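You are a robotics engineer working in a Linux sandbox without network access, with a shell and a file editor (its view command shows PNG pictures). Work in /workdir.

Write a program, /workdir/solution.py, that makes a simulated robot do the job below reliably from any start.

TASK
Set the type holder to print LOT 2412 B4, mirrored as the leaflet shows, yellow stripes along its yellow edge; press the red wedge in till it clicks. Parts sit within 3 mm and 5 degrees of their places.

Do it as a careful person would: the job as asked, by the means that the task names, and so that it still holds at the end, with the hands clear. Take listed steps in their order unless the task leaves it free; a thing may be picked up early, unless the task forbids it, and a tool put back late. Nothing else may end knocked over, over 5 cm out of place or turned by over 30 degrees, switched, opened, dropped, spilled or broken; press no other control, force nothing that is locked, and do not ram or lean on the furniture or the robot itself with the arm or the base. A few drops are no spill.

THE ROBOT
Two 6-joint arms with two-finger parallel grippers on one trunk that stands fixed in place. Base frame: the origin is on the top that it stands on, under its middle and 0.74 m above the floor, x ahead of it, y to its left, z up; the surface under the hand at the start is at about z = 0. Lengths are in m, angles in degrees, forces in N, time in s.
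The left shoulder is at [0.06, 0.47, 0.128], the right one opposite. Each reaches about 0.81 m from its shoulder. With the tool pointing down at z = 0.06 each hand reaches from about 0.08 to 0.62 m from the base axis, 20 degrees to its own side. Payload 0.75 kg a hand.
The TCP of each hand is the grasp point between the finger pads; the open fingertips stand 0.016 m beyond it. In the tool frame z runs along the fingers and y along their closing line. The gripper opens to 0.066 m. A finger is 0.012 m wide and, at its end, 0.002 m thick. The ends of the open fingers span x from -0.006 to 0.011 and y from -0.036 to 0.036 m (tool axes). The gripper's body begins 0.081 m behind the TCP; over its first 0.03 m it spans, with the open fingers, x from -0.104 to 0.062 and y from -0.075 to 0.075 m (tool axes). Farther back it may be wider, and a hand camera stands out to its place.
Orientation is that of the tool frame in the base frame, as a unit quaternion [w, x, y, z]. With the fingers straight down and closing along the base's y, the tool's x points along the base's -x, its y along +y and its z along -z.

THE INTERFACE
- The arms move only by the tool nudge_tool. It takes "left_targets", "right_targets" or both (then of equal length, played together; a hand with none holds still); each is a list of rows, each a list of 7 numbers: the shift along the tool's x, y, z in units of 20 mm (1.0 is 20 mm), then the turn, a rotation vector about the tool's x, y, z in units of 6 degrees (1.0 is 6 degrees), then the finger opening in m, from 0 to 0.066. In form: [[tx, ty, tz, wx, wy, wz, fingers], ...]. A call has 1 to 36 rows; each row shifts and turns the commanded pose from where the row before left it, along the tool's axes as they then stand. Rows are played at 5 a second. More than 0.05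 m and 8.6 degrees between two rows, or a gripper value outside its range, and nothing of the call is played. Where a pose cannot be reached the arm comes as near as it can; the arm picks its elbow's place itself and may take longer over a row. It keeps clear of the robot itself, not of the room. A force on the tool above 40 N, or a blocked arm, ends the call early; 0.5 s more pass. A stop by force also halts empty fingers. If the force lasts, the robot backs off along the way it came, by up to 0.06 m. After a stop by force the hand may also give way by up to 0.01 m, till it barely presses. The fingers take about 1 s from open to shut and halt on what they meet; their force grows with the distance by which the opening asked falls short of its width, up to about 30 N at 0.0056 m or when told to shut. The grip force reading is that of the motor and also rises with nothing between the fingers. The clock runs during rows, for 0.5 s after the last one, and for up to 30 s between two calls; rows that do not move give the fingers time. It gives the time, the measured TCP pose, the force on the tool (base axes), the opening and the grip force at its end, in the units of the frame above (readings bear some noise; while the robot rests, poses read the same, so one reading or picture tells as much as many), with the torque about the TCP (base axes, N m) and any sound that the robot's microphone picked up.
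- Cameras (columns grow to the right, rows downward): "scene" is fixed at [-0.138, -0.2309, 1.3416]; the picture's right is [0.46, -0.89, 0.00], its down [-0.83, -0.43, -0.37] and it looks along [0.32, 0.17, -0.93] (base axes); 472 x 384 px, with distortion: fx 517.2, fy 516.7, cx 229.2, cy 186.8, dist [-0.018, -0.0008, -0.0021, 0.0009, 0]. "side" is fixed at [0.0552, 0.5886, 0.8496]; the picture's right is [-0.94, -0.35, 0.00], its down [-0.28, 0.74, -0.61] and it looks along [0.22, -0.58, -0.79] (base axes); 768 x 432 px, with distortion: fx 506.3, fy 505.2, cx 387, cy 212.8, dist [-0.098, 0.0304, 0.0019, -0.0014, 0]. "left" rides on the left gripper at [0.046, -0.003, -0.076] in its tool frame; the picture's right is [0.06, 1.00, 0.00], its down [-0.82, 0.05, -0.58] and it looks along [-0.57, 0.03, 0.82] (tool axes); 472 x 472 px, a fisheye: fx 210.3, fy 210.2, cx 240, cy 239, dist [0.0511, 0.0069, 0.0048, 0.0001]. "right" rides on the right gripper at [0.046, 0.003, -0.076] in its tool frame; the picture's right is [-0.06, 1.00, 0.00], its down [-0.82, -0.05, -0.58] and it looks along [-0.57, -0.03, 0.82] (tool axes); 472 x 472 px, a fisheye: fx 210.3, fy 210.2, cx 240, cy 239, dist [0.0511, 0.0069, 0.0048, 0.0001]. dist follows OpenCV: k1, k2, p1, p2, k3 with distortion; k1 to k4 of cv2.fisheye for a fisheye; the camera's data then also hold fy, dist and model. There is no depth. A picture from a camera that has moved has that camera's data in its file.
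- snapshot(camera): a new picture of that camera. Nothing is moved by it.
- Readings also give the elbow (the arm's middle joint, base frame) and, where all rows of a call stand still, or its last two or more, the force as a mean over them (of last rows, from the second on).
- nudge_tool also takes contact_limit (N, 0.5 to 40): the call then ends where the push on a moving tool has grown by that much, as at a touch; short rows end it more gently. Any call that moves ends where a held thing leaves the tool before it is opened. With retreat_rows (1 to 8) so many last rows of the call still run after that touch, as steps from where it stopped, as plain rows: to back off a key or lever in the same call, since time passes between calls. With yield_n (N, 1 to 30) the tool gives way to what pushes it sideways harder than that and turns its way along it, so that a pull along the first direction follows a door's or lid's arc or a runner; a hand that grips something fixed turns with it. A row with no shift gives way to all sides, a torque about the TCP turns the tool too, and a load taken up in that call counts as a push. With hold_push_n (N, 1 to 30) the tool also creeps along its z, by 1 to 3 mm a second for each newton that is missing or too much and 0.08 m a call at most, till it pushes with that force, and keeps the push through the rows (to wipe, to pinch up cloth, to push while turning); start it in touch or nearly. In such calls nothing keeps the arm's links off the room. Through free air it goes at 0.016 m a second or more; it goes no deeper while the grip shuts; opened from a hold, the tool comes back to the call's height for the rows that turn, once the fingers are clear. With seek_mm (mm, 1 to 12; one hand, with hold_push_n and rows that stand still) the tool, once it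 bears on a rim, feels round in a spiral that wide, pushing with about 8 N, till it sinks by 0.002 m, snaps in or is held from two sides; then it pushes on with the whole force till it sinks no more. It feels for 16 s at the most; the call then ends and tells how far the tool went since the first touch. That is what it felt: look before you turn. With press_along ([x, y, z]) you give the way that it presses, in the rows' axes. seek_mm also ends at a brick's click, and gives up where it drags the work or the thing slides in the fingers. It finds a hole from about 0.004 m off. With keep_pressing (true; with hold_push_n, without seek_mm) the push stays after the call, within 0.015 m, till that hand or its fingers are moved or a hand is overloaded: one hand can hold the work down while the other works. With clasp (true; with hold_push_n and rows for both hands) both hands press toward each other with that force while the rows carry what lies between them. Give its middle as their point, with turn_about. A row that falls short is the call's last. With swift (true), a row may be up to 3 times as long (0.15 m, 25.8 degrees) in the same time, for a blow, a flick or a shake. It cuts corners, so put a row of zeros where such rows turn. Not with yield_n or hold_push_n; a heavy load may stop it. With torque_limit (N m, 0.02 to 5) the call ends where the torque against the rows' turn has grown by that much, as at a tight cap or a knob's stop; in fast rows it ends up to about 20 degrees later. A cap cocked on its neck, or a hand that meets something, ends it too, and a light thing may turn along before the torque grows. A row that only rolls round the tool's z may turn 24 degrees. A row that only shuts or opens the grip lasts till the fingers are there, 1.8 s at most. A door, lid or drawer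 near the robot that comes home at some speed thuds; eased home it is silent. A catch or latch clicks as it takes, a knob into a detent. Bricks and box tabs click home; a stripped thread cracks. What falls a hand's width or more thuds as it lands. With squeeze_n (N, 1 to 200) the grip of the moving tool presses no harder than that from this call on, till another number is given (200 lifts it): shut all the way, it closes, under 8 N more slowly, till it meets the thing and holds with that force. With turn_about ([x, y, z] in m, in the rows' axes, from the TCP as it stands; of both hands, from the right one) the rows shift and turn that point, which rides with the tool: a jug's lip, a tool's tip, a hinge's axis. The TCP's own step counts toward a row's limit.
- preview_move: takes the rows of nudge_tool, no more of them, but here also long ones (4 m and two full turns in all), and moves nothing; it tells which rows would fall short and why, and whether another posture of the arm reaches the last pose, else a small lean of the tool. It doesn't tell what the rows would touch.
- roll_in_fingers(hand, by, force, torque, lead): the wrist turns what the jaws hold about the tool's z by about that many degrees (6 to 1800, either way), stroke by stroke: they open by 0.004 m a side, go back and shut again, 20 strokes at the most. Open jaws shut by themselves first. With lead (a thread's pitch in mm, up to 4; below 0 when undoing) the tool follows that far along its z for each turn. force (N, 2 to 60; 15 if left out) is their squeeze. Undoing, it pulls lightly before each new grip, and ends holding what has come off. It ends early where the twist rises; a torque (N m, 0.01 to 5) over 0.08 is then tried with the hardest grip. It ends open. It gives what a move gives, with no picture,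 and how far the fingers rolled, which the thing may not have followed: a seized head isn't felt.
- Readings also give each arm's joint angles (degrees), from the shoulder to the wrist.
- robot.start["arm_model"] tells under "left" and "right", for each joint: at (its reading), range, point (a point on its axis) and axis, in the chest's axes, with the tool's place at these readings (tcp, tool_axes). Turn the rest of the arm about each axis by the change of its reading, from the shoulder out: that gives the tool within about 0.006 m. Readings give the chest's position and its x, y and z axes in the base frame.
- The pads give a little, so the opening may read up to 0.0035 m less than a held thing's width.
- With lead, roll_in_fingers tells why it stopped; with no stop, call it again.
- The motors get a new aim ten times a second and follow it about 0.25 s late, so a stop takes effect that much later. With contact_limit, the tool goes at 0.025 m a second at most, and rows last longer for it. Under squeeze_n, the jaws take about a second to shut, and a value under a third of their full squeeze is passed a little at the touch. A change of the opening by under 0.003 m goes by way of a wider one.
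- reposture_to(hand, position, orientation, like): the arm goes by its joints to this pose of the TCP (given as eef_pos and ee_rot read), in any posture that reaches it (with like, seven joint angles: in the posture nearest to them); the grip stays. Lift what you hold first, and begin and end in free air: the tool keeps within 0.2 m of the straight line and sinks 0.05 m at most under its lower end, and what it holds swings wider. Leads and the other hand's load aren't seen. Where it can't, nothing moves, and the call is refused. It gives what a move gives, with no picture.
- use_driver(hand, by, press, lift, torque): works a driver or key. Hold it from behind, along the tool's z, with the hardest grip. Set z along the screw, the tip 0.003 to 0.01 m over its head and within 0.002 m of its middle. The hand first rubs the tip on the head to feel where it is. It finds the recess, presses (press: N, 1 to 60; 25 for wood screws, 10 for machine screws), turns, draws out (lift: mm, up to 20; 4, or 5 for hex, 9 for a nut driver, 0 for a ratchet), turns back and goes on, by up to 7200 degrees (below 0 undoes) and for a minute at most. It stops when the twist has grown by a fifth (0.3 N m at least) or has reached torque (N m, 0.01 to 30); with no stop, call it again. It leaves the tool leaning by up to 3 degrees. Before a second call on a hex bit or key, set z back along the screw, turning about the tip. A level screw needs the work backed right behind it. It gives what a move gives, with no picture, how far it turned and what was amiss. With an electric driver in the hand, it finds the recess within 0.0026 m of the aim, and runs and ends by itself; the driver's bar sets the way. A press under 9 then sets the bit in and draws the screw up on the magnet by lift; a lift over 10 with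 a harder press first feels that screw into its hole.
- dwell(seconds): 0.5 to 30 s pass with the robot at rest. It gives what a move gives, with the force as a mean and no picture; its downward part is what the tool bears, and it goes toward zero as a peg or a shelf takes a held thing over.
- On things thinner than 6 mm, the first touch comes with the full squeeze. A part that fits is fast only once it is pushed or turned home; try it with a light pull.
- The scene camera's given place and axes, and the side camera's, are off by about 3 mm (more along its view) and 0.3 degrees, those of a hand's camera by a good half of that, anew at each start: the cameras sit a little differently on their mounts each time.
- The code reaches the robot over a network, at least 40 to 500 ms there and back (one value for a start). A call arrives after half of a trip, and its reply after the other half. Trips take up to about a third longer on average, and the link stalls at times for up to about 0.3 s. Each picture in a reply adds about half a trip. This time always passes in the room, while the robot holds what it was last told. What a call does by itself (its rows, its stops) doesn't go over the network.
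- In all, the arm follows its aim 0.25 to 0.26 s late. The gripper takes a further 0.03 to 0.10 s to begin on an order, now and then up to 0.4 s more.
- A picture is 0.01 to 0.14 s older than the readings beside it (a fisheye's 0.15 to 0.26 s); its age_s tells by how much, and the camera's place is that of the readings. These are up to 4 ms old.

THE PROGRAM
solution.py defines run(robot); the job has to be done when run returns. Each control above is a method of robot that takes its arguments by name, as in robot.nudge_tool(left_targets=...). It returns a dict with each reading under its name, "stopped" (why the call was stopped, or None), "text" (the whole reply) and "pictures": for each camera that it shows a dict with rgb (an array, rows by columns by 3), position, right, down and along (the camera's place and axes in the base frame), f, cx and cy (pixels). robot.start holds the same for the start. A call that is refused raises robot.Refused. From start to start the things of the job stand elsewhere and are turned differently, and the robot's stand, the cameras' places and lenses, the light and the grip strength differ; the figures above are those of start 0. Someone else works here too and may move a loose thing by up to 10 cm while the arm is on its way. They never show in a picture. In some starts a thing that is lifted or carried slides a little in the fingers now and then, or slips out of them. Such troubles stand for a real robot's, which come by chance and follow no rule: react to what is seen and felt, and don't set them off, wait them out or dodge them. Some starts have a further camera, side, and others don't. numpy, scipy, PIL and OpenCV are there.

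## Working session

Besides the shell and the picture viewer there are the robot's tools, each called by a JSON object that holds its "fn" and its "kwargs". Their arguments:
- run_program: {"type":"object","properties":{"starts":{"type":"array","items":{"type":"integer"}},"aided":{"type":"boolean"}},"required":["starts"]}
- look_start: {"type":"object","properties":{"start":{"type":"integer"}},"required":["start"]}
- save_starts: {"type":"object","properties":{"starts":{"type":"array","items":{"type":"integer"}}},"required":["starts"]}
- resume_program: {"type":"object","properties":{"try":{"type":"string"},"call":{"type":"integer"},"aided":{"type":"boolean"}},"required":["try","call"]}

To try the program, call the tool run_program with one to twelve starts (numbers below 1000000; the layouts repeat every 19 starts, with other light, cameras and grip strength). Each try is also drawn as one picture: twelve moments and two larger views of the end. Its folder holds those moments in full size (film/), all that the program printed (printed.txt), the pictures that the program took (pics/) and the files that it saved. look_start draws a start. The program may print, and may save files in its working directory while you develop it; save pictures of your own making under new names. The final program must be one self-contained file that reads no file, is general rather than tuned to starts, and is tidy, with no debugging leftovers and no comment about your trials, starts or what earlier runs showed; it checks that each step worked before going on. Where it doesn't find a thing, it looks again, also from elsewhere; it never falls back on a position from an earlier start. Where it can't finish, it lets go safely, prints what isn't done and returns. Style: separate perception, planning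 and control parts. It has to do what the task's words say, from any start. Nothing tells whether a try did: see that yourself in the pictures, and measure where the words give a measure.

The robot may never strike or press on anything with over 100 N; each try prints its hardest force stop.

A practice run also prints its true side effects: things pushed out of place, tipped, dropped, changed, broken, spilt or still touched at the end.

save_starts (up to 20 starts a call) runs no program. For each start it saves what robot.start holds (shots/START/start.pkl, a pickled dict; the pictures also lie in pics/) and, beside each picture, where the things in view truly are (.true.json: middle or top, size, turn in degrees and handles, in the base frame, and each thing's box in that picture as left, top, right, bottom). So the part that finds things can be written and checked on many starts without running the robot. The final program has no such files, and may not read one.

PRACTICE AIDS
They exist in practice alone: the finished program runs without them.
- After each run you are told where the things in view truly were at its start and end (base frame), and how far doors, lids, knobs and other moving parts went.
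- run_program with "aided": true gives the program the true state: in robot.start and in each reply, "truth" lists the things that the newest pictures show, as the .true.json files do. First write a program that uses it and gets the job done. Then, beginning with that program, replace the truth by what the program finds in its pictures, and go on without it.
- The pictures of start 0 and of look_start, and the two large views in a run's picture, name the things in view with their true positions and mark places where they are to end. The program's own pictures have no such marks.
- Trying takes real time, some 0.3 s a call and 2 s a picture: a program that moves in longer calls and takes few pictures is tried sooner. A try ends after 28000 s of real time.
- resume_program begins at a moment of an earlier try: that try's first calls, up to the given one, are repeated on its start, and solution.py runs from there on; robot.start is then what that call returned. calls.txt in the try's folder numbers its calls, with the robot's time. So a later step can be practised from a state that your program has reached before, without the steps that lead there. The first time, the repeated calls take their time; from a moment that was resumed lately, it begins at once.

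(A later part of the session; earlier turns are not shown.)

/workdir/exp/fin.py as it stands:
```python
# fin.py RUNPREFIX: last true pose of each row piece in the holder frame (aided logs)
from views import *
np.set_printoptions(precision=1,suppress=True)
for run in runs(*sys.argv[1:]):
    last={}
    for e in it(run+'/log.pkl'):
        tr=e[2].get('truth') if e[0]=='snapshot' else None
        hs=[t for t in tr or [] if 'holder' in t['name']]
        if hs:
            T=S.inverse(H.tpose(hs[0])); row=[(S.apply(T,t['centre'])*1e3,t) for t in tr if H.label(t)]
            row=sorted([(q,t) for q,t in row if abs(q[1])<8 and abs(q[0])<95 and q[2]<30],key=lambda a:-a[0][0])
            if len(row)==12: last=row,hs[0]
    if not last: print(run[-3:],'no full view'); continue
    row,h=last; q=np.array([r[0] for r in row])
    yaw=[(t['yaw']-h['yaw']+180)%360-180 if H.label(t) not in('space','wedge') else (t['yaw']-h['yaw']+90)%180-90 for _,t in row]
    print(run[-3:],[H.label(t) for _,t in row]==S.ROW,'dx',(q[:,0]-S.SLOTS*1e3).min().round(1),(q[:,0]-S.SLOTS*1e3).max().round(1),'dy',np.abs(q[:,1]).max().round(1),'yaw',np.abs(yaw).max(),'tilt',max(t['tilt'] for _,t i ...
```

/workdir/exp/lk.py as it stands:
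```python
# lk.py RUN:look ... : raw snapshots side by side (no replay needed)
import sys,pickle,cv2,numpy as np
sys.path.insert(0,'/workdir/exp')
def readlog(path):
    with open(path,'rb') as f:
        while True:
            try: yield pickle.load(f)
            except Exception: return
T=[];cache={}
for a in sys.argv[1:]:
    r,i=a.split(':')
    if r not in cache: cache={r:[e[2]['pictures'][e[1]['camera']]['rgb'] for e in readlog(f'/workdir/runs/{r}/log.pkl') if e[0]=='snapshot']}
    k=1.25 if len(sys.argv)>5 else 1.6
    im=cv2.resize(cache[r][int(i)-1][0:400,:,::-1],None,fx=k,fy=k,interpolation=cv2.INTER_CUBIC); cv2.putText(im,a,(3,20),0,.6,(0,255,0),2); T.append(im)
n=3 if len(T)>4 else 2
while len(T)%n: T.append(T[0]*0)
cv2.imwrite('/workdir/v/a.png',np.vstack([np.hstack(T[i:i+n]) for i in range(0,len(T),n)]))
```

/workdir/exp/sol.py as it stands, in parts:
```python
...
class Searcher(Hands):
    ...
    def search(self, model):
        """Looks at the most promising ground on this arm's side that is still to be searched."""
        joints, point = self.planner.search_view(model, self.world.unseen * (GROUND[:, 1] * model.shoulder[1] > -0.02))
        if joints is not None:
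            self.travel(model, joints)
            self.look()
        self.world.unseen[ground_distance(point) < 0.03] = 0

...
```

```bash
cd /workdir && cat src/j_job.py
```

```text
# ---------------------------------------------------------------- control: moving and looking

class Setback(Exception):
    """A step did not work. The job goes on from what can be seen."""


class Unfinished(Exception):
    """The job cannot go on."""


class Hands:
    """Both arms, of which one works at a time while the other is parked."""

    def __init__(self, robot):
        self.robot, self.sounds = robot, []
        arms = [Arm(robot, hand, self.sounds) for hand in ("left", "right")]
        self.arms = {arm.model: arm for arm in arms}
        self.world = World(robot.start, list(self.arms))
        self.planner = Planner(self.world, {arm.model: arm.permits for arm in arms})
        self.active, self.load = None, None
        for arm in arms:
            self.world.take_in(arm.model, arm.joints, arm.width, None, robot.start["pictures"][arm.hand])

    @property
    def locked(self):
        """Whether the wedge has clicked in, and has not come out since."""
        return self.sounds[-1:] == ["snap"]

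    def look(self):
        arm = self.active
        picture = self.robot.snapshot(camera=arm.hand)["pictures"][arm.hand]
        return self.world.take_in(arm.model, arm.joints, arm.width, self.load, picture)

    @property
    def seat(self):
        """Pose of the held piece in the tool frame."""
        return self.active.model.camera_mount() @ self.load.seen

    def tool_boxes(self):
        held = [self.load.thing.form.box(self.seat)] if self.load else []
        return hand_boxes(max(self.active.width, self.active.opening)) + held

    def follow(self, route, free=True):
        arm = self.active
        played = arm.follow(route, free)
        if self.load and arm.width < 5 * MM:
            self.world.traces[self.load.thing.label] = arm.pose[:3, 3]
            self.load, self.world.unchecked = None, 0
            raise Setback("the piece has left the fingers")
        if not played or free and np.linalg.norm(difference(arm.model.pose(route[-1][0]), arm.pose)[:3]) > 0.025:
            self.planner.failures.append((arm.model, route[-1][0]))
            raise Setback(f"the {arm.hand} arm did not get there ({arm.stopped or 'held back'})")

    def glide(self, pose, stride=5 * MM, free=True):
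        """A short move of the tool."""
        joints = self.active.model.joints_for(pose)
        if joints is None or np.abs(joints - self.active.joints).max() > 40 * DEG:
            self.planner.failures.append((self.active.model, self.active.joints))
            raise Setback("a pose is out of reach")
        self.follow([(joints, stride)], free)

    def lower(self, pose, stride):
        """Takes the tool down to a pose, or onto what is in its way. Asks for more where it stops short of both."""
        arm, deeper = self.active, 0.0
        for _ in range(3):
            self.glide(moved(pose, -Z * deeper), stride, False)
            short = arm.pose[2, 3] - pose[2, 3]
            if short < 1 * MM or arm.force[2] > 5 or self.locked:
                return
            deeper += min(short, 3.5 * MM)

    def touch_down(self, pose, most):
        """Takes the tool on down from a pose, by `most` at the most, till it is felt to bear on something."""
        for deeper in np.arange(0.8 * MM, most, 1.5 * MM):
            self.glide(moved(pose, -Z * deeper), 2 * MM, False)
            if self.active.force[2] > 4:
                return

    def rise(self):
        """Takes the tool straight up to where it can travel, drawing it in a little if that is out of reach."""
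        arm = self.active
        pose = raised(arm.pose)
        if pose[2, 3] > arm.pose[2, 3] + 8 * MM:
            inward = unit((arm.model.shoulder - pose[:3, 3]) * (1, 1, 0))
            poses = [moved(pose, inward * shift) for shift in (0, 0.005, 0.015, 0.04)]
            self.glide(next((pose for pose in poses if arm.model.joints_for(pose) is not None), pose), 12 * MM)

    def travel(self, model, joints, opening=0.066):
        """Takes an arm through free air to these joint angles, after parking the other one. Empty fingers open on the way."""
        for other in self.arms if self.active is None or self.active.model is not model else ():
            if other is not model and np.abs(self.arms[other].joints - self.planner.parking(other)).max() > 15 * DEG:
                self.active = self.arms[other]
                self.travel(other, self.planner.parking(other))
        self.active = arm = self.arms[model]
        self.rise()
        arm.opening = arm.opening if self.load else opening
        route = None if joints is None else self.planner.route(model, arm.joints, joints, self.tool_boxes())
        if route is None:
            self.planner.failures += [(model, joints)] * (joints is not None)
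            raise Setback("no free way there")
        arm.settle()
        self.follow([(stop, 0.03 if self.load else 0.04) for stop in route])

    def approach(self, model, pose, opening):
        """Brings the open fingers from above to just over a pose."""
        self.travel(model, model.joints_for(raised(pose)), opening)
        self.glide(moved(pose, Z * 0.024), 8 * MM)

    def view(self, point, aim, appeal=lambda camera: 0, models=None):
        """Looks at a point from a new side."""
        if self.load:
            choice = self.planner.viewpoint([self.active.model], point, aim, appeal, self.tool_boxes())
        else:
            choice = self.planner.viewpoint(models or list(self.arms), point, aim, appeal)
        if choice is None:
            return None
        self.travel(*choice)
        return self.look()


# ---------------------------------------------------------------- control: searching

class Searcher(Hands):
    """Takes the hand cameras round the table till a thing is found."""

    def __init__(self, robot):
        super().__init__(robot)
        self.surveyed, self.calibrated, self.inspected = False, [], []

    def search(self, model):
        """Looks at the most promising ground on this arm's side that is still to be searched."""
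        joints, point = self.planner.search_view(model, self.world.unseen * (GROUND[:, 1] * model.shoulder[1] > -0.02))
        if joints is not None:
            self.travel(model, joints)
            self.look()
        self.world.unseen[ground_distance(point) < 0.03] = 0

    def calibrate(self, model):
        """Shows the holder to an arm's camera from several sides, once it has been found."""
        if self.world.holder is not None and model not in self.calibrated:
            for aim in (0.03, 0, 0.15), (0.06, 0.05, 0.12), (0.02, -0.04, 0.1):
                self.view(self.world.holder.latest[:3, 3], np.array(aim), models=[model])
            self.calibrated.append(model)

    def survey(self):
        """Calibrates the arms and searches the table till all things are found."""
        world = self.world
        for model in self.arms:
            self.calibrate(model)
            for _ in range(14):
                if world.unseen[GROUND[:, 1] * model.shoulder[1] > 0].sum() > 25 and (world.missing() or world.holder is None):
                    self.search(model)
                    self.calibrate(model)
        self.find_holder()
        for model in self.arms:
            self.calibrate(model)
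        world.note_furniture()
        self.surveyed = True

    def search_on(self):
        world = self.world
        if not world.unseen.any():
            world.unseen[:] = 1
        side = GROUND[np.argmax(world.unseen), 1] + 1e-6
        self.search(next(model for model in self.arms if model.shoulder[1] * side > 0))

    def find_holder(self):
        for attempt in range(14):
            holder = self.world.holder
            if holder is not None and holder.misses == 0:
                return
            if holder is not None and attempt < 3:
                self.view(holder.latest[:3, 3], np.array([0.046, 0, 0.19]))
            elif not self.load:
                self.search_on()
        raise (Setback if self.load else Unfinished)("the holder is not to be found")

    def inspect(self, thing):
        """Looks closely at a piece; at a lying one from the sides to which its face may be turned."""
        point = thing.box.pose[:3, 3]
        self.inspected.append(point)
        if thing.form.rest in ("side", "end"):
            front = thing.latest[:3, 0]
            self.view(point, np.array([-0.05, 0, 0.075]), lambda camera: 6 * abs(unit(camera[:3, 3] - point) @ front))
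        else:
            self.view(point, np.array([0.02, 0, 0.08]))

    def inspections(self, thing):
        return sum(bool(thing.box.holds(point, 0.01)) for point in self.inspected)

    def find_piece(self, label):
        """The pieces that bear this label, or else a type that must be turned over to be read."""
        world = self.world
        for _ in range(60):
            if world.labelled(label):
                world.unseen[world.unseen > 1] = 0
                return world.labelled(label)
            unread = sorted(world.labelled(None), key=lambda thing: -thing.clarity) if label in GLYPHS else []
            unsure = [thing for thing in world.pieces if thing.resembles(label) and not self.inspections(thing)]
            if unread and self.inspections(unread[0]) < (1 if unread[0].faced or unread[0].form.rest == "down" else 4):
                self.inspect(unread[0])
            elif unread:
                return unread[:1]
            elif label in world.traces or None in world.traces:
                world.suspect(world.traces.pop(label if label in world.traces else None))
            elif unsure and world.unseen.max() <= 1:
                self.inspect(unsure[0])
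            else:
                self.search_on()
        raise Unfinished(f"no '{label}' is to be found")


# ---------------------------------------------------------------- control: handling a piece

class Handler(Searcher):
    """Picks pieces up and puts them down on the table."""

    def pick(self, transfer):
        """Grips a piece and lifts it. Returns False if a close look calls for a new plan."""
        world, thing, grip, model = self.world, transfer.thing, transfer.grip, transfer.model
        label, arm = thing.label, self.arms[model]

        def as_planned():
            view = self.look()
            if thing.view is not view and thing in world.pieces and view.shows(thing.box.corners()).mean() > 0.5:
                thing.misses += 1
            if thing not in world.pieces:
                self.planner.failures.append((model, arm.joints))
                return False
            cost = self.planner.stance(model, grip.on(thing.latest), grip.opening, self.planner.obstacles(thing))
            return thing.label == label and cost < np.inf

        self.approach(model, grip.on(thing.latest), grip.opening)
        if not as_planned():
            return False
        if thing.misses:
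            self.planner.failures.append((model, arm.joints))
            world.forget(thing)
            return False
        for heights in (14, 6, 0), (6, 0), (6, 0):
            for height in heights:
                self.glide(moved(grip.on(thing.latest), Z * height * MM))
            if not as_planned():
                return False
            miss = np.abs(difference(grip.on(thing.latest), arm.pose))
            if (miss < np.r_[np.array([1.8, 2.5, 1.8]) * MM, np.array([3, 5, 5]) * DEG]).all():
                break
        else:
            self.planner.failures.append((model, arm.joints))
            raise Setback("the fingers do not get round the piece")
        arm.set_fingers(0)
        seat = inverse(arm.pose) @ thing.latest
        world.forget(thing)
        if not -3.5 * MM < arm.width - grip.width < (1.5 + 22 * abs(grip.swing)) * MM:
            arm.set_fingers(grip.opening)
            raise Setback("the grip does not have the piece's width")
        squared = frame(grip.tool[:3, :3].T, seat[:3, 3] * (1, 0, 1))
        self.load = Load(thing, inverse(model.camera_mount()) @ squared, transfer.goal)
        self.rise()
        return True

    def release(self):
        arm = self.active
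        arm.set_fingers(min(arm.width + 10 * MM, 0.066))
        self.load = None
        self.rise()

    def put_down(self, transfer):
        """Sets the held piece down on the table."""
        model, thing, goal = self.active.model, self.load.thing, transfer.goal
        self.travel(model, model.joints_for(raised(goal @ inverse(self.seat))))
        self.look()
        pose, obstacles = goal @ inverse(self.seat), self.planner.obstacles()
        room = Box(frame(None, thing.form.box(goal).pose[:3, 3]), np.array([0.019, 0.019, 0.002]))
        cost = self.planner.stance(model, pose, self.active.width + 8 * MM, obstacles)
        if gaps([room], obstacles[1:]).min() < 0 or cost == np.inf:
            raise Setback("the place for the piece is not free")
        for height, stride in (15 * MM, 8 * MM), (5 * MM, 4 * MM):
            self.glide(moved(pose, Z * height), stride)
        self.touch_down(pose, 10 * MM)
        self.release()
        self.world.traces[thing.label] = goal[:3, 3]
        self.look()
        for _ in range(2):
            if not any(apart(piece.latest, goal) < 0.025 for piece in self.world.pieces):
                self.view(goal[:3, 3], np.array([0.03, 0, 0.1]), models=[model])

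    def free_hand(self):
        """Lifts the hand, and puts down what it still holds."""
        if self.active is None:
            return
        if self.load and self.locked:
            self.world.add_to_row(SLOTS[-1])
            self.release()
        self.rise()
        if self.load:
            arm, thing = self.active, self.load.thing
            grip = Grip(inverse(self.seat), arm.width, arm.width + 10 * MM, 0)
            transfer = self.planner.set_down(thing, [(0, arm.model, grip)], arm.pose[:3, 3], lambda spot: 0)
            if transfer is None:
                raise Unfinished("there is no place to put the held piece")
            self.put_down(transfer)


# ---------------------------------------------------------------- control: setting a piece

class Setter(Handler):
    """Sets the held piece into the holder, by sight and by feel."""

    @property
    def place(self):
        """Where the foot of the held piece is in the holder."""
        return apply(inverse(self.world.holder.latest), (self.active.pose @ self.seat)[:3, 3])

    def at_slot(self, x, height, across=0.0):
        """The tool pose that has the foot of the held piece at this place in the holder."""
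        return self.planner.slot_pose(x, across, height) @ self.load.goal @ inverse(self.seat)

    def look_at_slot(self, afresh=True):
        """Looks at the held piece and the holder. Returns whether the holder is still about where it was."""
        world = self.world
        if afresh:
            world.loosen_holder()
        before, view = world.holder.latest, self.look()
        if not self.load.visible:
            raise Setback("the piece does not show in the fingers")
        if world.holder.view is not view:
            world.holder.misses += 1
        world.read_row(view)
        shift = np.abs(difference(before, world.holder.latest))
        return world.holder.misses == 0 and (shift < np.repeat([6 * MM, 6 * DEG], 3)).all()

    def enter_channel(self, x, free=True):
        """Lowers the held piece between the channel's walls, feeling across them if it lands on one. Returns whether it did."""
        self.glide(self.at_slot(x, RIM + 1.5 * MM), 1.5 * MM, free)
        self.lower(self.at_slot(x, RIM - 5 * MM), 2 * MM)
        if self.place[2] > ENTERED:
            if not self.look_at_slot() or self.place[2] > RIM + 3.5 * MM:
                return False
            for across in -np.sign(self.place[1]) * np.array([1.2, 2.4, 3.6, 4.8, 0, -1.6, -3.2, -4.8]) * MM:
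                if self.place[2] > ENTERED:
                    self.glide(self.at_slot(x, RIM - 5 * MM, across), 1 * MM, False)
        if self.place[2] > ENTERED:
            return False
        self.glide(self.at_slot(x, FLOOR + 0.8 * MM, self.place[1]), 2.5 * MM, False)
        return True

    def set_piece(self, slot):
        """From over the rim, sets the held piece into the channel and pushes it against the row. Returns whether it is there."""
        if not self.look_at_slot(afresh=False) or not self.enter_channel(self.world.entry(SIDE_GAP)):
            return False
        self.lower(self.at_slot(slot + 0.3 * MM, FLOOR + 0.8 * MM, self.place[1]), 1.5 * MM)
        if not self.look_at_slot():
            return False
        x, y, _ = self.place
        self.touch_down(self.at_slot(x - 0.5 * MM, FLOOR, y), 4.5 * MM)
        return self.place[2] < ENTERED and abs(y) < 2.5 * MM

    def set_wedge(self, slot):
        """From over the rim, closes up the row with the held wedge and presses that down. Returns whether it has clicked."""
        arm = self.active
        self.glide(self.at_slot(slot - 0.5 * MM, RIM + 4 * MM), 1.5 * MM, False)
        if self.look_at_slot() and self.enter_channel(slot - 0.8 * MM, False):
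            for force in 8, 12, 16, 20, 24:
                if not self.locked:
                    arm.bear(0.8 * (arm.force * (0.5, 0.5, 1) - Z * force))
        for _ in range(2):
            if arm.force[2] > 6:
                arm.bear(0.8 * (arm.force * (0.5, 0.5, 1) - Z * 2))
        return self.locked

    def insert(self):
        """Takes the held piece to the next slot, and leaves it there."""
        world, arm = self.world, self.active
        wedge, slot = self.load.thing.form.kind == "wedge", SLOTS[len(world.row)]
        world.unchecked = max(len(world.row) - 1, 0)
        for _ in range(4):
            self.find_holder()
            goal = self.at_slot(world.entry(SIDE_GAP), FLOOR)
            if self.planner.stance(arm.model, goal, arm.width + 8 * MM, self.planner.obstacles(holder=False)) == np.inf:
                break
            self.travel(arm.model, arm.model.joints_for(raised(goal)))
            if not self.look_at_slot():
                continue
            for height in 22, 14, 7:
                self.glide(self.at_slot(world.entry(SIDE_GAP), RIM + height * MM))
            if self.set_wedge(slot) if wedge else self.set_piece(slot):
                world.unchecked = 0 if ROW[len(world.row) + 1:] == ["wedge"] else len(world.row)
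                world.add_to_row(slot if wedge else self.place[0])
                return self.release()
            x, y, z = self.place
            if not wedge and x > world.entry(SIDE_GAP / 2):
                self.glide(self.at_slot(world.entry(SIDE_GAP), z, y), 2 * MM, False)
            self.rise()
        raise Setback("the piece does not go into the holder")


# ---------------------------------------------------------------- control: the job

class Job(Setter):
    """Sets the row piece by piece, checks it as it grows, and mends what has gone wrong."""

    def __init__(self, robot):
        super().__init__(robot)
        self.astray, self.troubled = [], False

    def check_row(self, first):
        """Looks at the row from this piece on till each has shown to stand right. Returns those that keep showing wrong."""
        world = self.world
        votes = dict.fromkeys(range(first, len(world.row)), 0)
        world.loosen_holder()
        view = self.look()
        for looks_left in range(3 + len(votes) // 6, -1, -1):
            if view is not None and world.holder.view is view:
                for index, verdict in enumerate(world.read_row(view)):
                    if index in votes and verdict is not None:
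                        votes[index] += (4 if ROW[index] in GLYPHS else 1) if verdict else -1
                votes = {index: vote for index, vote in votes.items() if vote <= 0}
            if not votes or not looks_left:
                break
            self.find_holder()
            middle = np.mean([world.row[index] for index in list(votes)[:5]])
            view = self.view(apply(world.holder.latest, [middle, 0, 0.03]), np.array([0.035, 0, 0.07]))
        return [index for index, vote in votes.items() if vote < -1]

    def look_for_stray(self):
        """Looks along the empty channel, then from right over what shows there. Returns its place and reach, or None."""
        stray = self.world.entry(0) / 2 - 0.04, 0
        for height in 0.1, 0.075:
            self.find_holder()
            holder = self.world.holder.latest
            view = self.view(apply(holder, [stray[0], 0, RIM]), np.array([0.046, 0, height]),
                             lambda camera: 30 * abs(camera[:3, 0] @ holder[:3, 1]))
            stray = view and self.world.stray(view)
            if stray is None:
                break
        return stray

    def take_out(self, x, reach):
        """Grips whatever lies at this place in the channel, and puts it on the table. Returns whether there was anything."""
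        opening = 0.044 if reach < 17 * MM else 0.064
        way = self.planner.stray_grip(x, opening)
        if way is None:
            return False
        model, grip = way
        arm = self.arms[model]
        self.approach(model, grip.on(self.planner.slot_pose(x)), opening)
        view = self.look()
        if self.world.holder.view is not view:
            raise Setback("the holder does not show")
        pose = self.planner.slot_pose(x)
        for height in 14, 6, -0.5:
            self.glide(moved(grip.on(pose), Z * height * MM), free=height > 10)
        if opening < 0.05:
            self.touch_down(moved(grip.on(pose), -2 * MM * Z), 4.5 * MM)
        arm.set_fingers(0)
        gripped = 6 * MM < arm.width < 42 * MM
        if gripped:
            self.load = Load(Thing(FORMS["type"][0], pose, pose, None, pose), inverse(grip.tool @ model.camera_mount()), None)
        else:
            arm.set_fingers(opening)
        self.free_hand()
        return gripped

    def put_right(self):
        """Checks the unchecked part of the row and the channel beyond it, and takes out what does not belong there."""
        world, wary, misses = self.world, self.troubled, 0
        for _ in range(2 * len(ROW)):
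            wrong = self.check_row(world.unchecked)
            for label, x in world.contents()[min(wrong):] if wrong else ():
                print(f"Setting '{label}' anew")
                world.traces[label] = self.planner.slot_pose(x)[:3, 3]
                world.row.pop()
            world.unchecked = max(len(world.row) - 1, 0)
            wary = wary or wrong or world.stray(world.views[-1])
            stray = self.look_for_stray() if wary else None
            misses += stray is not None and not self.take_out(*stray)
            if stray is None or misses > 1:
                break
        world.unchecked, self.troubled = None, False

    def advance(self):
        """Brings the next piece of the row one step nearer to its slot."""
        self.find_holder()
        if self.world.unchecked is not None:
            self.put_right()
        label = ROW[len(self.world.row)]
        things = self.find_piece(label)
        transfer = cheapest(filter(None, (self.planner.next_transfer(thing) for thing in things)))
        if transfer is None:
            for thing in things:
                self.world.forget(thing)
            raise Setback(f"no way to move '{label}'")
        if not self.pick(transfer):
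            return
        if transfer.slotted:
            self.insert()
        else:
            self.put_down(transfer)

    def work(self):
        setbacks = []
        while len(setbacks) < 30 and setbacks.count(len(self.world.row)) < 10:
            try:
                self.free_hand()
                if not self.surveyed:
                    self.survey()
                for _ in range(60):
                    if len(self.world.row) == len(ROW):
                        self.astray = self.check_row(0)
                        return
                    self.advance()
                break
            except Setback as setback:
                print("Trying again:", setback)
                setbacks.append(len(self.world.row))
                self.troubled = True
        raise Unfinished("too many steps have failed")

    def retire(self):
        """Lets go of whatever is held, at last on the spot, and takes both hands away."""
        for attempt in range(4):
            try:
                if self.load and attempt > 1:
                    height = self.load.thing.form.box(self.active.pose @ self.seat).corners()[:, 2].min()
                    self.lower(moved(self.active.pose, -Z * height), 4 * MM)
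                    self.release()
                self.free_hand()
                for model in sorted(self.arms, key=lambda model: self.arms[model] is not self.active):
                    self.travel(model, self.planner.parking(model))
                return
            except (Setback, Unfinished, self.robot.Refused) as trouble:
                print("While withdrawing:", trouble)

    def undone(self):
        faults = [f"'{ROW[index]}' does not stand right" for index in self.astray]
        faults += [f"'{label}' is not set" for label in ROW[len(self.world.row):]]
        return faults + ["the wedge has not clicked"] * (not self.locked)


def run(robot):
    job = Job(robot)
    try:
        job.work()
    except (Unfinished, robot.Refused, np.linalg.LinAlgError) as reason:
        print("Stopped:", reason)
    job.retire()
    print("Not done: " + ", ".join(job.undone()) if job.undone() else "Done: the row is set and the wedge has clicked.")
```

```bash
cd /workdir && cat src/h_plan.py | sed -n 1,330p
```

```text
# ---------------------------------------------------------------- planning

DOWN = np.diag([-1.0, 1.0, -1.0])
TRAVEL = 0.085
SIDE_GAP = 4 * MM
ENTERED = RIM - 2.3 * MM
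SPARES = 14 * MM, 8 * MM
TIP_HEIGHTS = {"type": 11 * MM, "space": 10 * MM, "wedge": 14 * MM}
TABLE_TOP = span((-300, -900, -100), (900, 900, 0))
HAND_BODY = [span((-108, -79, -115), (66, 79, -77)), span((-139, -39, -165), (-60, 39, -107)),
             span((-58, -58, -240), (58, 58, -111)), span((22, -24, -100), (74, 24, -66))]
FINGER = [((-1.5, 0, 12), (9, 4, 15.5)), ((-3.5, 0, 7), (10, 6.5, 12)), ((-7, 0, -2), (11, 10.5, 7)),
          ((-13, 0, -18), (13, 18, -2)), ((-21, 0, -40), (16, 28, -18)), ((-32, 0, -81), (22, 43, -40))]
FLANKS = np.vstack([np.linspace((-1, 0, 15.5), (-10.5, 0, -2), 18), np.linspace((8.5, 0, 15.5), (11.5, 0, -2), 18)]) * MM


def hand_boxes(opening):
    aside = Y * opening / 2 / MM
    sides = (1, -1, 1), (1, 1, 1)
    return HAND_BODY + [span((low + aside) * side, (high + aside) * side) for low, high in FINGER for side in sides]


def raised(pose):
    return moved(pose, Z * max(TRAVEL - pose[2, 3], 0))


@dataclass
class Grip:
    """The tool's pose in a piece's frame, the finger opening before it shuts, and how awkward it is.

    With a `swing` the fingers come at the piece askew, and turn it square as they shut.
    """
    tool: np.ndarray
    width: float
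    opening: float
    cost: float
    swing: float = 0.0

    def on(self, pose):
        return pose @ flat_frame(0, 0, 0, self.swing) @ self.tool


def grip_on(form, yaw, pitch, aside=0.0, spare=SPARES[0], swing=0.0):
    """A grip from above, closing along the form's y at yaw 0. A positive pitch leans the hand along the turned x."""
    tips = TIP_HEIGHTS[form.kind] if form.rest == "upright" else max(3.5 * MM, form.size[2] / 2 - 4 * MM)
    pad = aside + Z * (tips + 3.5 * MM * np.cos(pitch) + 5 * MM * abs(np.sin(pitch)))
    rotation = turn(Z * yaw) @ turn(Y * pitch) @ DOWN
    width, askew = (np.abs(turn(Z * angle) @ rotation[:, 1]) @ form.size + 0.4 * MM for angle in (0, swing))
    cost = abs(pitch) / (12 * DEG) + (spare < 12 * MM) + abs(swing) / (10 * DEG)
    squares = abs(swing) < np.arccos(width / np.linalg.norm(form.size[:2] + 0.4 * MM)) - 12 * DEG
    return Grip(frame(rotation, pad - rotation @ PAD), width, askew + spare, cost if squares else np.inf, swing)


def channel_grips(form):
    """Grips across the channel, set back from the face that the piece turns to the row so as to keep off its neighbour."""
    for yaw, pitch in itertools.product((0, np.pi), np.radians([0, -12, 12, -24, 24])):
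        x, _, z = apply(grip_on(form, yaw, pitch).tool, FLANKS).T
        overhang = x[z < 22 * MM].max() - form.size[0] / 2
        back = np.clip(overhang + 1 * MM, 0, form.size[0] / 4)
        grip = grip_on(form, yaw, pitch, -back * X)
        yield replace(grip, cost=grip.cost + max(overhang - back, 0) / (2 * MM) + 0.7 * (yaw == 0))


@dataclass
class Transfer:
    """One pick and place. `goal` is the piece's pose on the table, or with `slotted` its turn in the holder."""
    model: Kinematics
    thing: Thing
    grip: Grip
    goal: np.ndarray
    slotted: bool
    cost: float


def cheapest(options, cost=lambda option: option.cost):
    best = min(options, key=cost, default=None)
    return best if best is not None and cost(best) < np.inf else None


class Planner:
    """Chooses grips, places, viewpoints and routes that keep the arm clear of everything known."""

    def __init__(self, world, permits):
        """`permits` holds for each arm's model a test of whether the robot would follow a list of joint angles."""
        self.world, self.models, self.permits, self.failures = world, list(permits), permits, []

    def obstacles(self, without=None, holder=True):
        rims = [Box(tray.pose @ frame(None, sign * axis * (tray.half - 3 * MM)), np.where(axis, 4 * MM, tray.half))
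                for tray in self.world.trays for axis in (X, Y) for sign in (-1, 1)]
        pieces = [thing.box for thing in self.world.pieces if thing is not without]
        fixtures = [Box(box.pose, box.half + 4 * MM) for box in self.world.fixtures()]
        return [TABLE_TOP] + fixtures + rims + pieces + (self.world.holder_boxes() if holder else [])

    @staticmethod
    def clearance(model, joints, boxes, obstacles):
        """The least gap between the obstacles and the forearm or the boxes that ride on the tool."""
        pose = model.pose(joints)
        elbow, wrist = model.elbow(joints), apply(pose, -model.HAND * Z)
        along = unit(wrist - elbow)
        level = unit(np.cross(Z, along))
        axes = np.array([along, level, np.cross(along, level)]).T
        forearm = Box(frame(axes, (elbow + wrist) / 2), np.array([0.15, 0.04, 0.04]))
        return gaps([box.placed(pose) for box in boxes] + [forearm], obstacles).min()

    def misgiving(self, model, *postures):
        """The cost of postures near which this arm has failed before."""
        return 4 * sum(failed is model and np.abs(postures - joints).max(1).min() < 8 * DEG for failed, joints in self.failures)

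    @staticmethod
    def tucked(model, joints):
        """The arm drawn in over the table, with its first and last joints left as they are."""
        drawn_in = model.joints_for(frame(DOWN, model.shoulder * (1, 1, 0) + (0.29, 0, 0.12)))
        return np.r_[joints[0], drawn_in[1:5], joints[5]]

    def stance(self, model, pose, opening, obstacles):
        """The cost of going straight down to a tool pose; infinite where that cannot be done."""
        high = model.joints_for(raised(pose))
        low = None if high is None else model.joints_for(pose)
        if low is None or np.abs(high - low).max() > 35 * DEG:
            return np.inf
        boxes = hand_boxes(opening)
        gap = self.clearance(model, low, boxes, obstacles)
        if gap < 1 * MM:
            return np.inf
        if pose[0, 3] < 0.3 and self.clearance(model, low, boxes, POLE + ARM_FEET) < 0.028:
            if not self.permits[model]([self.tucked(model, high), high, low + 0.06 * (low - high)]):
                return np.inf
        intrusion = max(0, -self.clearance(model, low, boxes, CORNERS)) if pose[0, 3] > 0.4 else 0
        stretch = np.linalg.norm(apply(raised(pose), -model.HAND * Z) - model.shoulder)
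        tight = max(0, 6 - gap / MM) / 2 + intrusion / (4 * MM)
        return tight + max(0, stretch - 0.575) / 0.012 + 2 * (abs(low[5]) > 163 * DEG) + self.misgiving(model, low, high)

    def slot_pose(self, x, y=0.0, z=FLOOR):
        return self.world.holder.latest @ frame(None, (x, y, z))

    def slot_grips(self, form):
        """The ways of holding a piece in which an arm can set it into the next slot: (cost, model, grip, turn)."""
        obstacles, options = self.obstacles(holder=False), []
        poses = [self.slot_pose(self.world.entry(gap)) for gap in (0, SIDE_GAP)]
        for model, grip in itertools.product(self.models, channel_grips(form)):
            cost = max(self.stance(model, pose @ grip.tool, grip.opening, obstacles) for pose in poses)
            for turned in (IDENTITY, HALF_TURN)[:2 - form.directed] if cost < np.inf else ():
                options.append((cost + grip.cost, model, replace(grip, tool=turned @ grip.tool), turned))
        return sorted(options, key=lambda option: option[0])

    def stray_grip(self, x, opening):
        """The best arm and grip with which to reach for something at this place in the channel, or None."""
        obstacles, pose = self.obstacles(holder=False), self.slot_pose(x)
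        return cheapest(itertools.product(self.models, channel_grips(FORMS["type"][0])),
                        lambda way: way[1].cost + self.stance(way[0], way[1].on(pose), opening, obstacles))

    def direct(self, thing, pose, slot_grips):
        """The best way to take an upright piece from a pose straight to its slot, or None."""
        obstacles, best = self.obstacles(thing), None
        for cost, model, grip, turned in slot_grips:
            for narrowing in (0, 6 * MM) if best is None or cost < best.cost else ():
                total = cost + narrowing / (4 * MM) + self.stance(model, pose @ grip.tool, grip.opening - narrowing, obstacles)
                if total < (np.inf if best is None else best.cost):
                    best = Transfer(model, thing, replace(grip, opening=grip.opening - narrowing), turned, True, total)
        return best

    def picks(self, thing, pose, grips):
        """Those of the grips in which an arm can pick a piece up, best first: (cost, model, grip)."""
        obstacles = self.obstacles(thing)
        options = [(grip.cost + self.stance(model, grip.on(pose), grip.opening, obstacles), model, grip)
                   for model in self.models for grip in grips if grip.cost < np.inf]
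        return sorted((option for option in options if option[0] < np.inf), key=lambda option: option[0])

    def any_picks(self, thing):
        """The picks from all four sides; in a tight corner also those that come askew and take the piece by its near part."""
        form, yaws = thing.form, np.arange(4) * np.pi / 2
        square = itertools.product(yaws, np.radians([0, -12, 12, -24, 24, -34, 34, 44]), SPARES)
        picks = self.picks(thing, thing.latest, [grip_on(form, yaw, pitch, 0, spare) for yaw, pitch, spare in square])
        if not picks or picks[0][0] > 7:
            askew = itertools.product(yaws, np.radians([0, 20, 34, 44, 54]), np.radians([-45, -30, -15, 0, 15, 30, 45]))
            grips = [grip_on(form, yaw, pitch, 0.2 * form.size * turn(Z * yaw)[:, 0], 9 * MM, swing)
                     for yaw, pitch, swing in askew]
            picks = sorted(picks + self.picks(thing, thing.latest, grips), key=lambda option: option[0])
        return picks

    def free_spots(self, thing, near):
        """Places on the bare table with room round them, the nearest to a point first."""
        spots = np.array([(x, y, 0) for x in np.arange(0.1, 0.46, 0.02) for y in np.arange(-0.4, 0.41, 0.02)])
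        x, y, _ = spots.T
        spots = spots[(np.hypot(x, y) > 0.15) & (np.hypot(x - 0.06, np.abs(y) - 0.47) > 0.2)]
        discs = [Box(frame(None, spot + 0.015 * Z), np.array([0.02, 0.02, 0.005])) for spot in spots]
        room = gaps(discs, self.obstacles(thing)[1:] + [Box(tray.pose, tray.half + 0.02 * Z) for tray in self.world.trays]).min(1)
        cost = np.linalg.norm((spots - near)[:, :2], axis=1) + 4 * np.maximum(0.035 - room, 0)
        cost += 0.15 * np.array([self.world.unseen[ground_distance(spot) < 0.03].any() for spot in spots])
        chosen = []
        for index in np.argsort(cost):
            if room[index] > 0.012 and all(np.linalg.norm(spots[index] - spot) > 0.035 for spot in chosen):
                chosen.append(spots[index])
        return chosen[:40]

    def set_down(self, thing, picks, near, sequel, tilt=IDENTITY):
        """The best way to put a piece on the table, tilted so, where the cost `sequel(pose)` of what follows is finite."""
        obstacles, best = self.obstacles(thing), None
        tilt = moved(tilt, -apply(tilt, thing.form.middle) * (1, 1, 0))
        tilt = moved(tilt, -Z * thing.form.box(tilt).corners()[:, 2].min())
        for rank, spot in enumerate(self.free_spots(thing, near) if picks else ()):
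            if best is not None and (rank > 5 or best.cost < picks[0][0] + 0.3 * rank + 1):
                break
            for yaw in np.arange(12) * 30 * DEG:
                pose = flat_frame(*spot, yaw)
                way = cheapest(Transfer(model, thing, grip, pose @ tilt, False,
                                        cost + self.stance(model, pose @ tilt @ grip.tool, grip.opening, obstacles))
                               for cost, model, grip in picks[:3])
                if way is not None and (best is None or way.cost + 0.3 * rank < best.cost):
                    way.cost += 0.3 * rank + sequel(pose)
                    best = cheapest(filter(None, [best, way]))
        return best

    def rolls(self, thing, pose):
        """The picks from which a lying piece can be tipped onto its next face, with the hand leaning to its top."""
        ways = itertools.product((0, np.pi), np.radians([45, 34]), SPARES)
        return self.picks(thing, pose, [grip_on(thing.form, yaw, pitch * np.cos(yaw), 0, spare) for yaw, pitch, spare in ways])

    def next_transfer(self, thing):
        """The next pick and place that brings a piece nearer to its slot, or None."""
        form, pose = thing.form, thing.latest
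        slot_grips = self.slot_grips(FORMS[form.kind][0])
        if not slot_grips:
            return None
        middle = np.array([0.27, 0.08 * np.sign(slot_grips[0][1].shoulder[1]), 0])

        def slot_cost(spot):
            transfer = self.direct(thing, spot, slot_grips[:6])
            return np.inf if transfer is None else transfer.cost

        def roll_cost(spot):
            return min((cost for cost, _, _ in self.rolls(thing, spot)), default=np.inf)

        if form.rest == "upright":
            options, sequel = [self.direct(thing, pose, slot_grips)], slot_cost
        else:
            options, sequel = [], roll_cost
            for cost, model, grip in self.rolls(thing, pose):
                for angle in (79, 68) if not any(options) else ():
                    near = (pose[:3, 3] + model.shoulder * (1, 1, 0) + 0.35 * unit(middle - model.shoulder * (1, 1, 0))) / 2
                    pick = cost + (79 - angle) / 5, model, grip
                    options.append(self.set_down(thing, [pick], near, lambda spot: 0, frame(turn(-Y * angle * DEG))))
        best = cheapest(filter(None, options))
        if best is None or best.cost > (4.5 if form.rest == "upright" else 9):
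            relay = self.set_down(thing, self.any_picks(thing), middle, sequel)
            if relay is not None and (best is None or relay.cost + 2.5 < best.cost):
                return relay
        return best

    def viewpoint(self, models, point, aim, appeal=lambda camera: 0, boxes=hand_boxes(0.066)):
        """The model and joints that put a point at `aim` in the tool frame, from a side not yet looked from; or None."""
        obstacles, options = self.obstacles() + CORNERS, []
        for model, yaw, lean in itertools.product(models, np.arange(12) * 30 * DEG, np.radians([0, 14, 28])):
            rotation = turn(unit(np.cross(point - model.shoulder, Z)) * lean) @ turn(Z * yaw) @ DOWN
            pose = frame(rotation, point - rotation @ aim)
            joints = model.joints_for(pose) if pose[2, 3] > TRAVEL - 0.01 else None
            if joints is not None:
                camera = pose @ model.mount
                steps = np.array([difference(view.pose, camera) for view in self.world.views] + [np.ones(6)])
                familiar = np.exp(-((steps / np.repeat([0.08, 50 * DEG], 3)) ** 2).sum(1)).sum()
                cost = 2 * familiar + lean + 0.25 * abs(joints[5]) + self.misgiving(model, joints) - appeal(camera)
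                options.append((cost, model, joints))
        for _, model, joints in sorted(options, key=lambda option: option[0]):
            if self.clearance(model, joints, boxes, obstacles) > 0.02:
                return model, joints
        return None

    def search_view(self, model, wanted):
        """Joints from which most of the wanted ground (weights) shows, and the point aimed at. The joints may be None."""
        weights = np.exp(-((GROUND[:, None] - GROUND[wanted > 0]) ** 2).sum(-1) / 0.12 ** 2) @ wanted[wanted > 0]
        point = GROUND[np.argmax(weights * (wanted > 0))]

        def coverage(camera):
            x, y, z = apply(model.mount @ inverse(camera), GROUND).T - model.mount[:3, 3:]
            return 3 * wanted[(np.abs(x) < 0.4 * z) & (np.abs(y) < 0.75 * z)].sum() / weights.max()

        choice = self.viewpoint([model], point, np.array([0.046, 0, 0.15]), coverage)
        return choice and choice[1], point

    def parking(self, model):
        return model.joints_for(frame(DOWN, model.shoulder * (1, 1, 0) + (0.27, 0, 0.17)))

    def route(self, model, start, goal, boxes):
        """Joint angles to pass through on the way to a goal, or None. A detour backs away, swings over and comes in."""
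        obstacles = self.obstacles() + CORNERS
        least = min(self.clearance(model, joints, boxes, obstacles) for joints in (start, goal)) - 2 * MM

        def free(a, b):
            shares = sorted(np.linspace(0, 1, int(np.abs(b - a).max() / (4 * DEG)) + 2), key=lambda share: abs(share - 0.5))
            return all(self.clearance(model, a + (b - a) * share, boxes, obstacles) >= min(margin, least) for share in shares)

        def exits(joints):
            shifts = [turn(Z * angle) @ (reach, 0, 0.02) for angle in np.arange(6) * 60 * DEG for reach in (0.07, 0.14)]
            stops = [self.tucked(model, joints)] + [model.joints_for(moved(model.pose(joints), shift)) for shift in shifts]
            return [joints] + [stop for stop in stops if stop is not None and abs(stop[5] - joints[5]) < 1 and free(joints, stop)]

        for margin in 12 * MM, 6 * MM:
            if free(start, goal):
                return [goal]
            ways = [np.array([start, first, last, goal]) for first, last in itertools.product(exits(start), exits(goal))]
            for way in sorted(ways, key=lambda way: np.abs(np.diff(way[:, :3], axis=0)).sum()):
                if free(way[1], way[2]):
                    return [stop for before, stop in zip(way, way[1:]) if (stop != before).any()]
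        return None
```

```bash
cd /workdir && sed -n 1,85p src/e_find.py && python3 exp/fin.py 026 2>&1 | tail -5 && python3 exp/lk.py 026_start1015:44 026_start1015:45
```

```text
# ---------------------------------------------------------------- perception: finding things

TABLE = span((-60, -580, -1000), (640, 580, 1000))
SIGHT = 0.33


def blobs(view, screens):
    """Places that are darker, yellower or redder than the ground round them, with the kinds that could lie there."""
    cell = 2.5 * MM
    tints, known, points = view.flatten(np.r_[view.eye[:2], 0.012], 130, cell, screens)
    rays = points - view.eye
    distance = np.linalg.norm(rays, axis=-1)
    known &= (distance < SIGHT) & (-rays[..., 2] > 0.6 * distance) & TABLE.holds(points)
    if known.sum() < 200:
        return []
    light = brightness(tints)
    cues = np.dstack([np.log(light / 25) / 2.5, 0.2 + 0.6 * tints[..., 1:] / light[..., None]])
    cues[~known] = np.median(cues[known], 0)
    ground = cv2.medianBlur(np.clip(cues * 255, 0, 255).astype(np.uint8), 25) / np.float32(255)
    lighter, yellower, redder = np.moveaxis((cues - ground) * np.float32([2.5, 1 / 0.6, 1 / 0.6]) * known[..., None], -1, 0)
    dark = cv2.morphologyEx(np.clip(-lighter, 0, 0.8), cv2.MORPH_CLOSE, np.ones((5, 5)))
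    odd = np.dstack([(dark + np.clip(lighter, 0, 0.4)) / 0.15,
                     (np.clip(yellower, 0, 0.5) + 0.3 * np.clip(lighter, 0, 0.3)) / 0.07, np.clip(redder, 0, 0.8) / 0.15])
    odd = cv2.GaussianBlur(odd, (0, 0), 2.2) - cv2.GaussianBlur(odd, (0, 0), 8) * 0.7
    most = odd.max(-1)
    known &= -rays[..., 2] > 0.7 * distance
    rows, columns = np.nonzero((most == cv2.dilate(most, np.ones((13, 13)))) & (most > 1) & known)
    order = np.argsort(-most[rows, columns])[:30]
    return [(points[row, column], [kind for kind, cue in zip(FORMS, odd[row, column]) if cue > 0.6])
            for row, column in zip(rows[order], columns[order])]


def placing_doubt(view, point, across=6 * MM, height=2.5 * MM):
    """How far a thing that rests near this point may be off its guessed pose."""
    shift, angle = view.doubt
    height = np.linalg.norm([height, shift, angle * np.linalg.norm((point - view.eye)[:2])])
    return np.array([across, across, height, angle + 0.3 * DEG, angle + 0.3 * DEG, 12 * DEG])


def plain(face, share):
    """Whether this share (percent) of a face is about equally bright."""
    dark, light = np.percentile(face[:, 0], [15, share])
    return light < 1.35 * dark


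def identify(view, sighting, screens):
    """Checks a fitted form's colours and reads its glyph. Sets its merit, which is zero for a false find."""
    form = sighting.form
    faces, ground = face_colours(view, form, sighting.pose)
    if 2 not in faces or len(ground) < 3 or sighting.shown < 0.6 or sighting.support < 0.4:
        return
    light, yellow, red = np.array([np.median(face, 0) for face in faces.values()]).T
    ground = np.percentile(ground, 65, 0)
    even = plain(faces[2], 65 if form.rest == "end" else 90)
    if form.kind == "wedge":
        genuine = even and (red > np.maximum(yellow, ground[RED] + 0.15)).all()
    elif form.kind == "space":
        golden = (yellow > ground[YELLOW] + 0.12) & (yellow > 1.3 * red)
        glaring = light > 1.1 * ground[0]
        genuine = even and (golden | glaring).all() and (golden.any() or sighting.weakest > 0.6) and sighting.weakest > 0.3
    elif form.directed:
        face = sighting.pose @ frame(None, 2 * form.middle)
        reading = read_face(view, face, screens=screens)
        genuine = reading is not None and reading[0].max() > 0.7 and striped(view, face)
        sighting.reading = reading[0] if genuine else None
    else:
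        bluer = yellow[-1] < ground[YELLOW] - 0.05
        grey = light[-1] < (0.95 if bluer else 0.75) * ground[0] and (bluer or yellow[-1] < 0.12)
        genuine = even and grey and sighting.weakest > 0.2
        if form.rest != "down":
            find_front(view, sighting, ground[YELLOW])
    if genuine:
        sighting.merit = sighting.support + {"upright": 0.08, "side": 0, "end": -0.06, "down": -0.06}[form.rest]
        sighting.merit += 0 if sighting.reading is None else sighting.reading.max() - 0.6


def find_front(view, sighting, ground):
    """Turns a lying type's sighting so that its x leaves the printed face, if that face or the one opposite shows."""
    form = sighting.form
    slant = unit(view.eye - form.box(sighting.pose).pose[:3, 3]) @ sighting.pose[:3, 0]
    grid = np.array(list(itertools.product([np.sign(slant)], np.linspace(-0.9, 0.9, 13), np.linspace(-0.8, 0.9, 9))))
    flank = colours(view, apply(sighting.pose, grid * form.size / 2 + form.middle))
    sighting.faced = abs(slant) > 0.38 and len(flank) > 0.9 * len(grid)
015 True dx -1.0 0.0 dy 1.0 yaw 0.0 tilt 0 foot 0.014
t14 True dx -2.0 0.0 dy 0.0 yaw 0.0 tilt 0 foot 0.014
```

View /workdir/v/a.png

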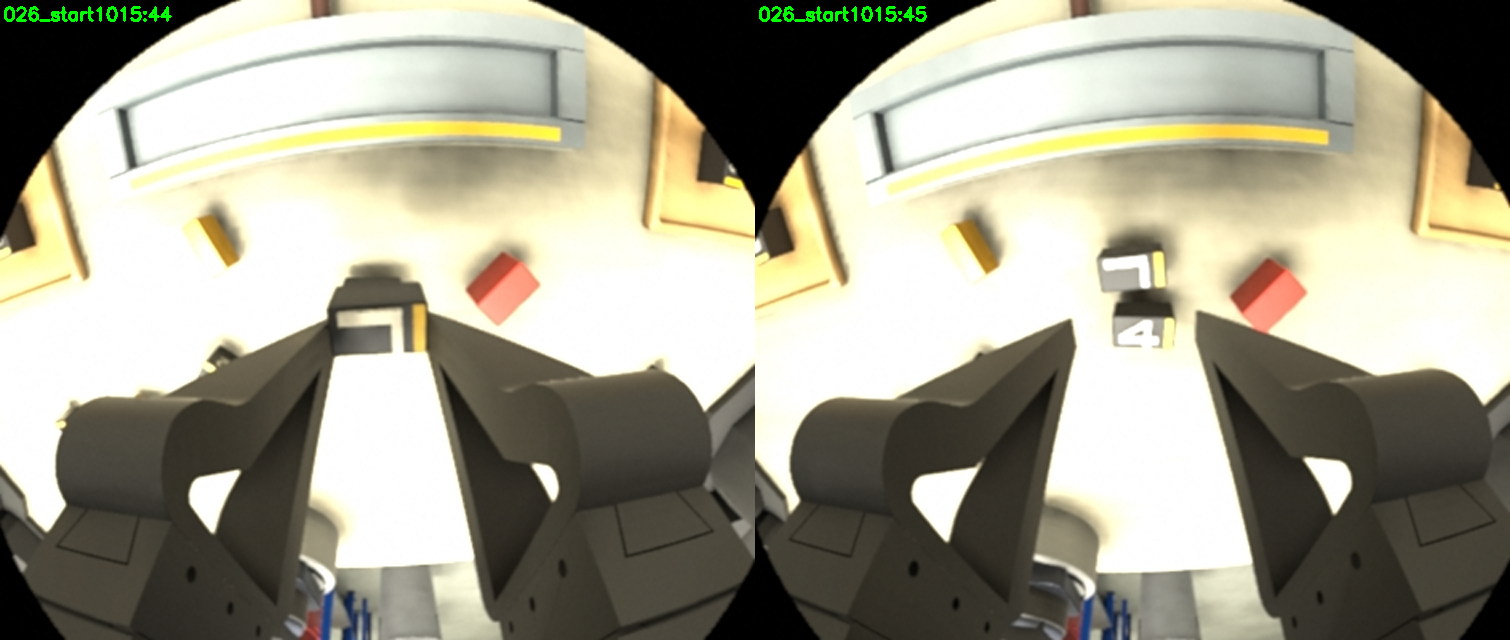

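```bash
cd /workdir && python3 - <<'EOF'
import glob,re
import numpy as np
rows=[]
for f in sorted(glob.glob('runs/02[1236]_*/trace.txt')):
    L=[l for l in open(f)]
    for i,l in enumerate(L):
        if re.search(r'put_down z=',l) and i+1<len(L) and 'touch_down' in L[i+1]:
            def p(l):
                l=re.sub(r'\s+',' ',l); e=re.search(r'\[([-\d. ]+)\] F ?\[([-\d. ]+)\]',l)
                return list(map(float,e.group(1).split())),list(map(float,e.group(2).split()))
            e,F=p(l); e0,F0=p(L[i-1])
            j=i+1
            while 'touch_down' in L[j]: j+=1
            rows.append((f.split('/')[1],l.split()[0],e0[2],F0[2],e[2],F[2],j-i-1,p(L[j-1])[1][2]))
print(len(rows))
a=np.array([r[2:] for r in rows]); print(np.percentile(a,[0,5,50,95,100],axis=0).round(1))
for r in sorted(rows,key=lambda r:-r[5])[:10]: print(r)
EOF
grep -c "forget" runs/023_*/trace.txt | tr '\n' ' '; grep -n "forget" exp/harness.py
```

```text
83
[[-3.7 -0.9 -4.3 -1.2  1.   4.1]
 [-2.2 -0.1 -2.9 -0.4  1.   4.2]
 [ 0.1  1.3  0.   1.2  2.   7.9]
 [ 4.6  2.3  2.6  2.3  5.  14.4]
 [10.5  2.5  4.4  8.5  6.  19. ]]
('026_start1015', '[109', -0.4, 1.0, -4.3, 8.5, 1, 19.0)
('023_start107', '[113', 1.3, 0.1, -1.8, 2.6, 2, 4.6)
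('023_start115', '[55', -0.5, 2.2, -0.0, 2.5, 1, 7.8)
('023_start127', '[81', 0.2, 2.2, -0.5, 2.5, 1, 5.1)
('021_start81', '[453', 4.8, -0.3, -2.2, 2.3, 3, 4.7)
('021_start82', '[312', 1.8, 0.0, -3.5, 2.2, 1, 11.3)
('022_start96', '[219', -2.1, 1.0, 1.4, 2.2, 1, 9.3)
('026_start14', '[196', 1.6, 1.4, 0.4, 2.2, 3, 5.6)
('023_start109', '[137', -0.2, 1.0, 0.6, 2.1, 2, 6.3)
('023_start112', '[299', 0.1, 0.8, -0.3, 2.1, 2, 6.0)
runs/023_start107/trace.txt:18 runs/023_start108/trace.txt:14 runs/023_start109/trace.txt:16 runs/023_start110/trace.txt:12 runs/023_start111/trace.txt:13 runs/023_start112/trace.txt:15 runs/023_start113/trace.txt:15 runs/023_start115/trace.txt:15 runs/023_start119/trace.txt:16 runs/023_start121/trace.txt:15 runs/023_start127/trace.txt:14 runs/023_start128/trace.txt:15 106:wrap(S.World,'forget',lambda w,t:say('forget',name(t),where(t.latest)))
```

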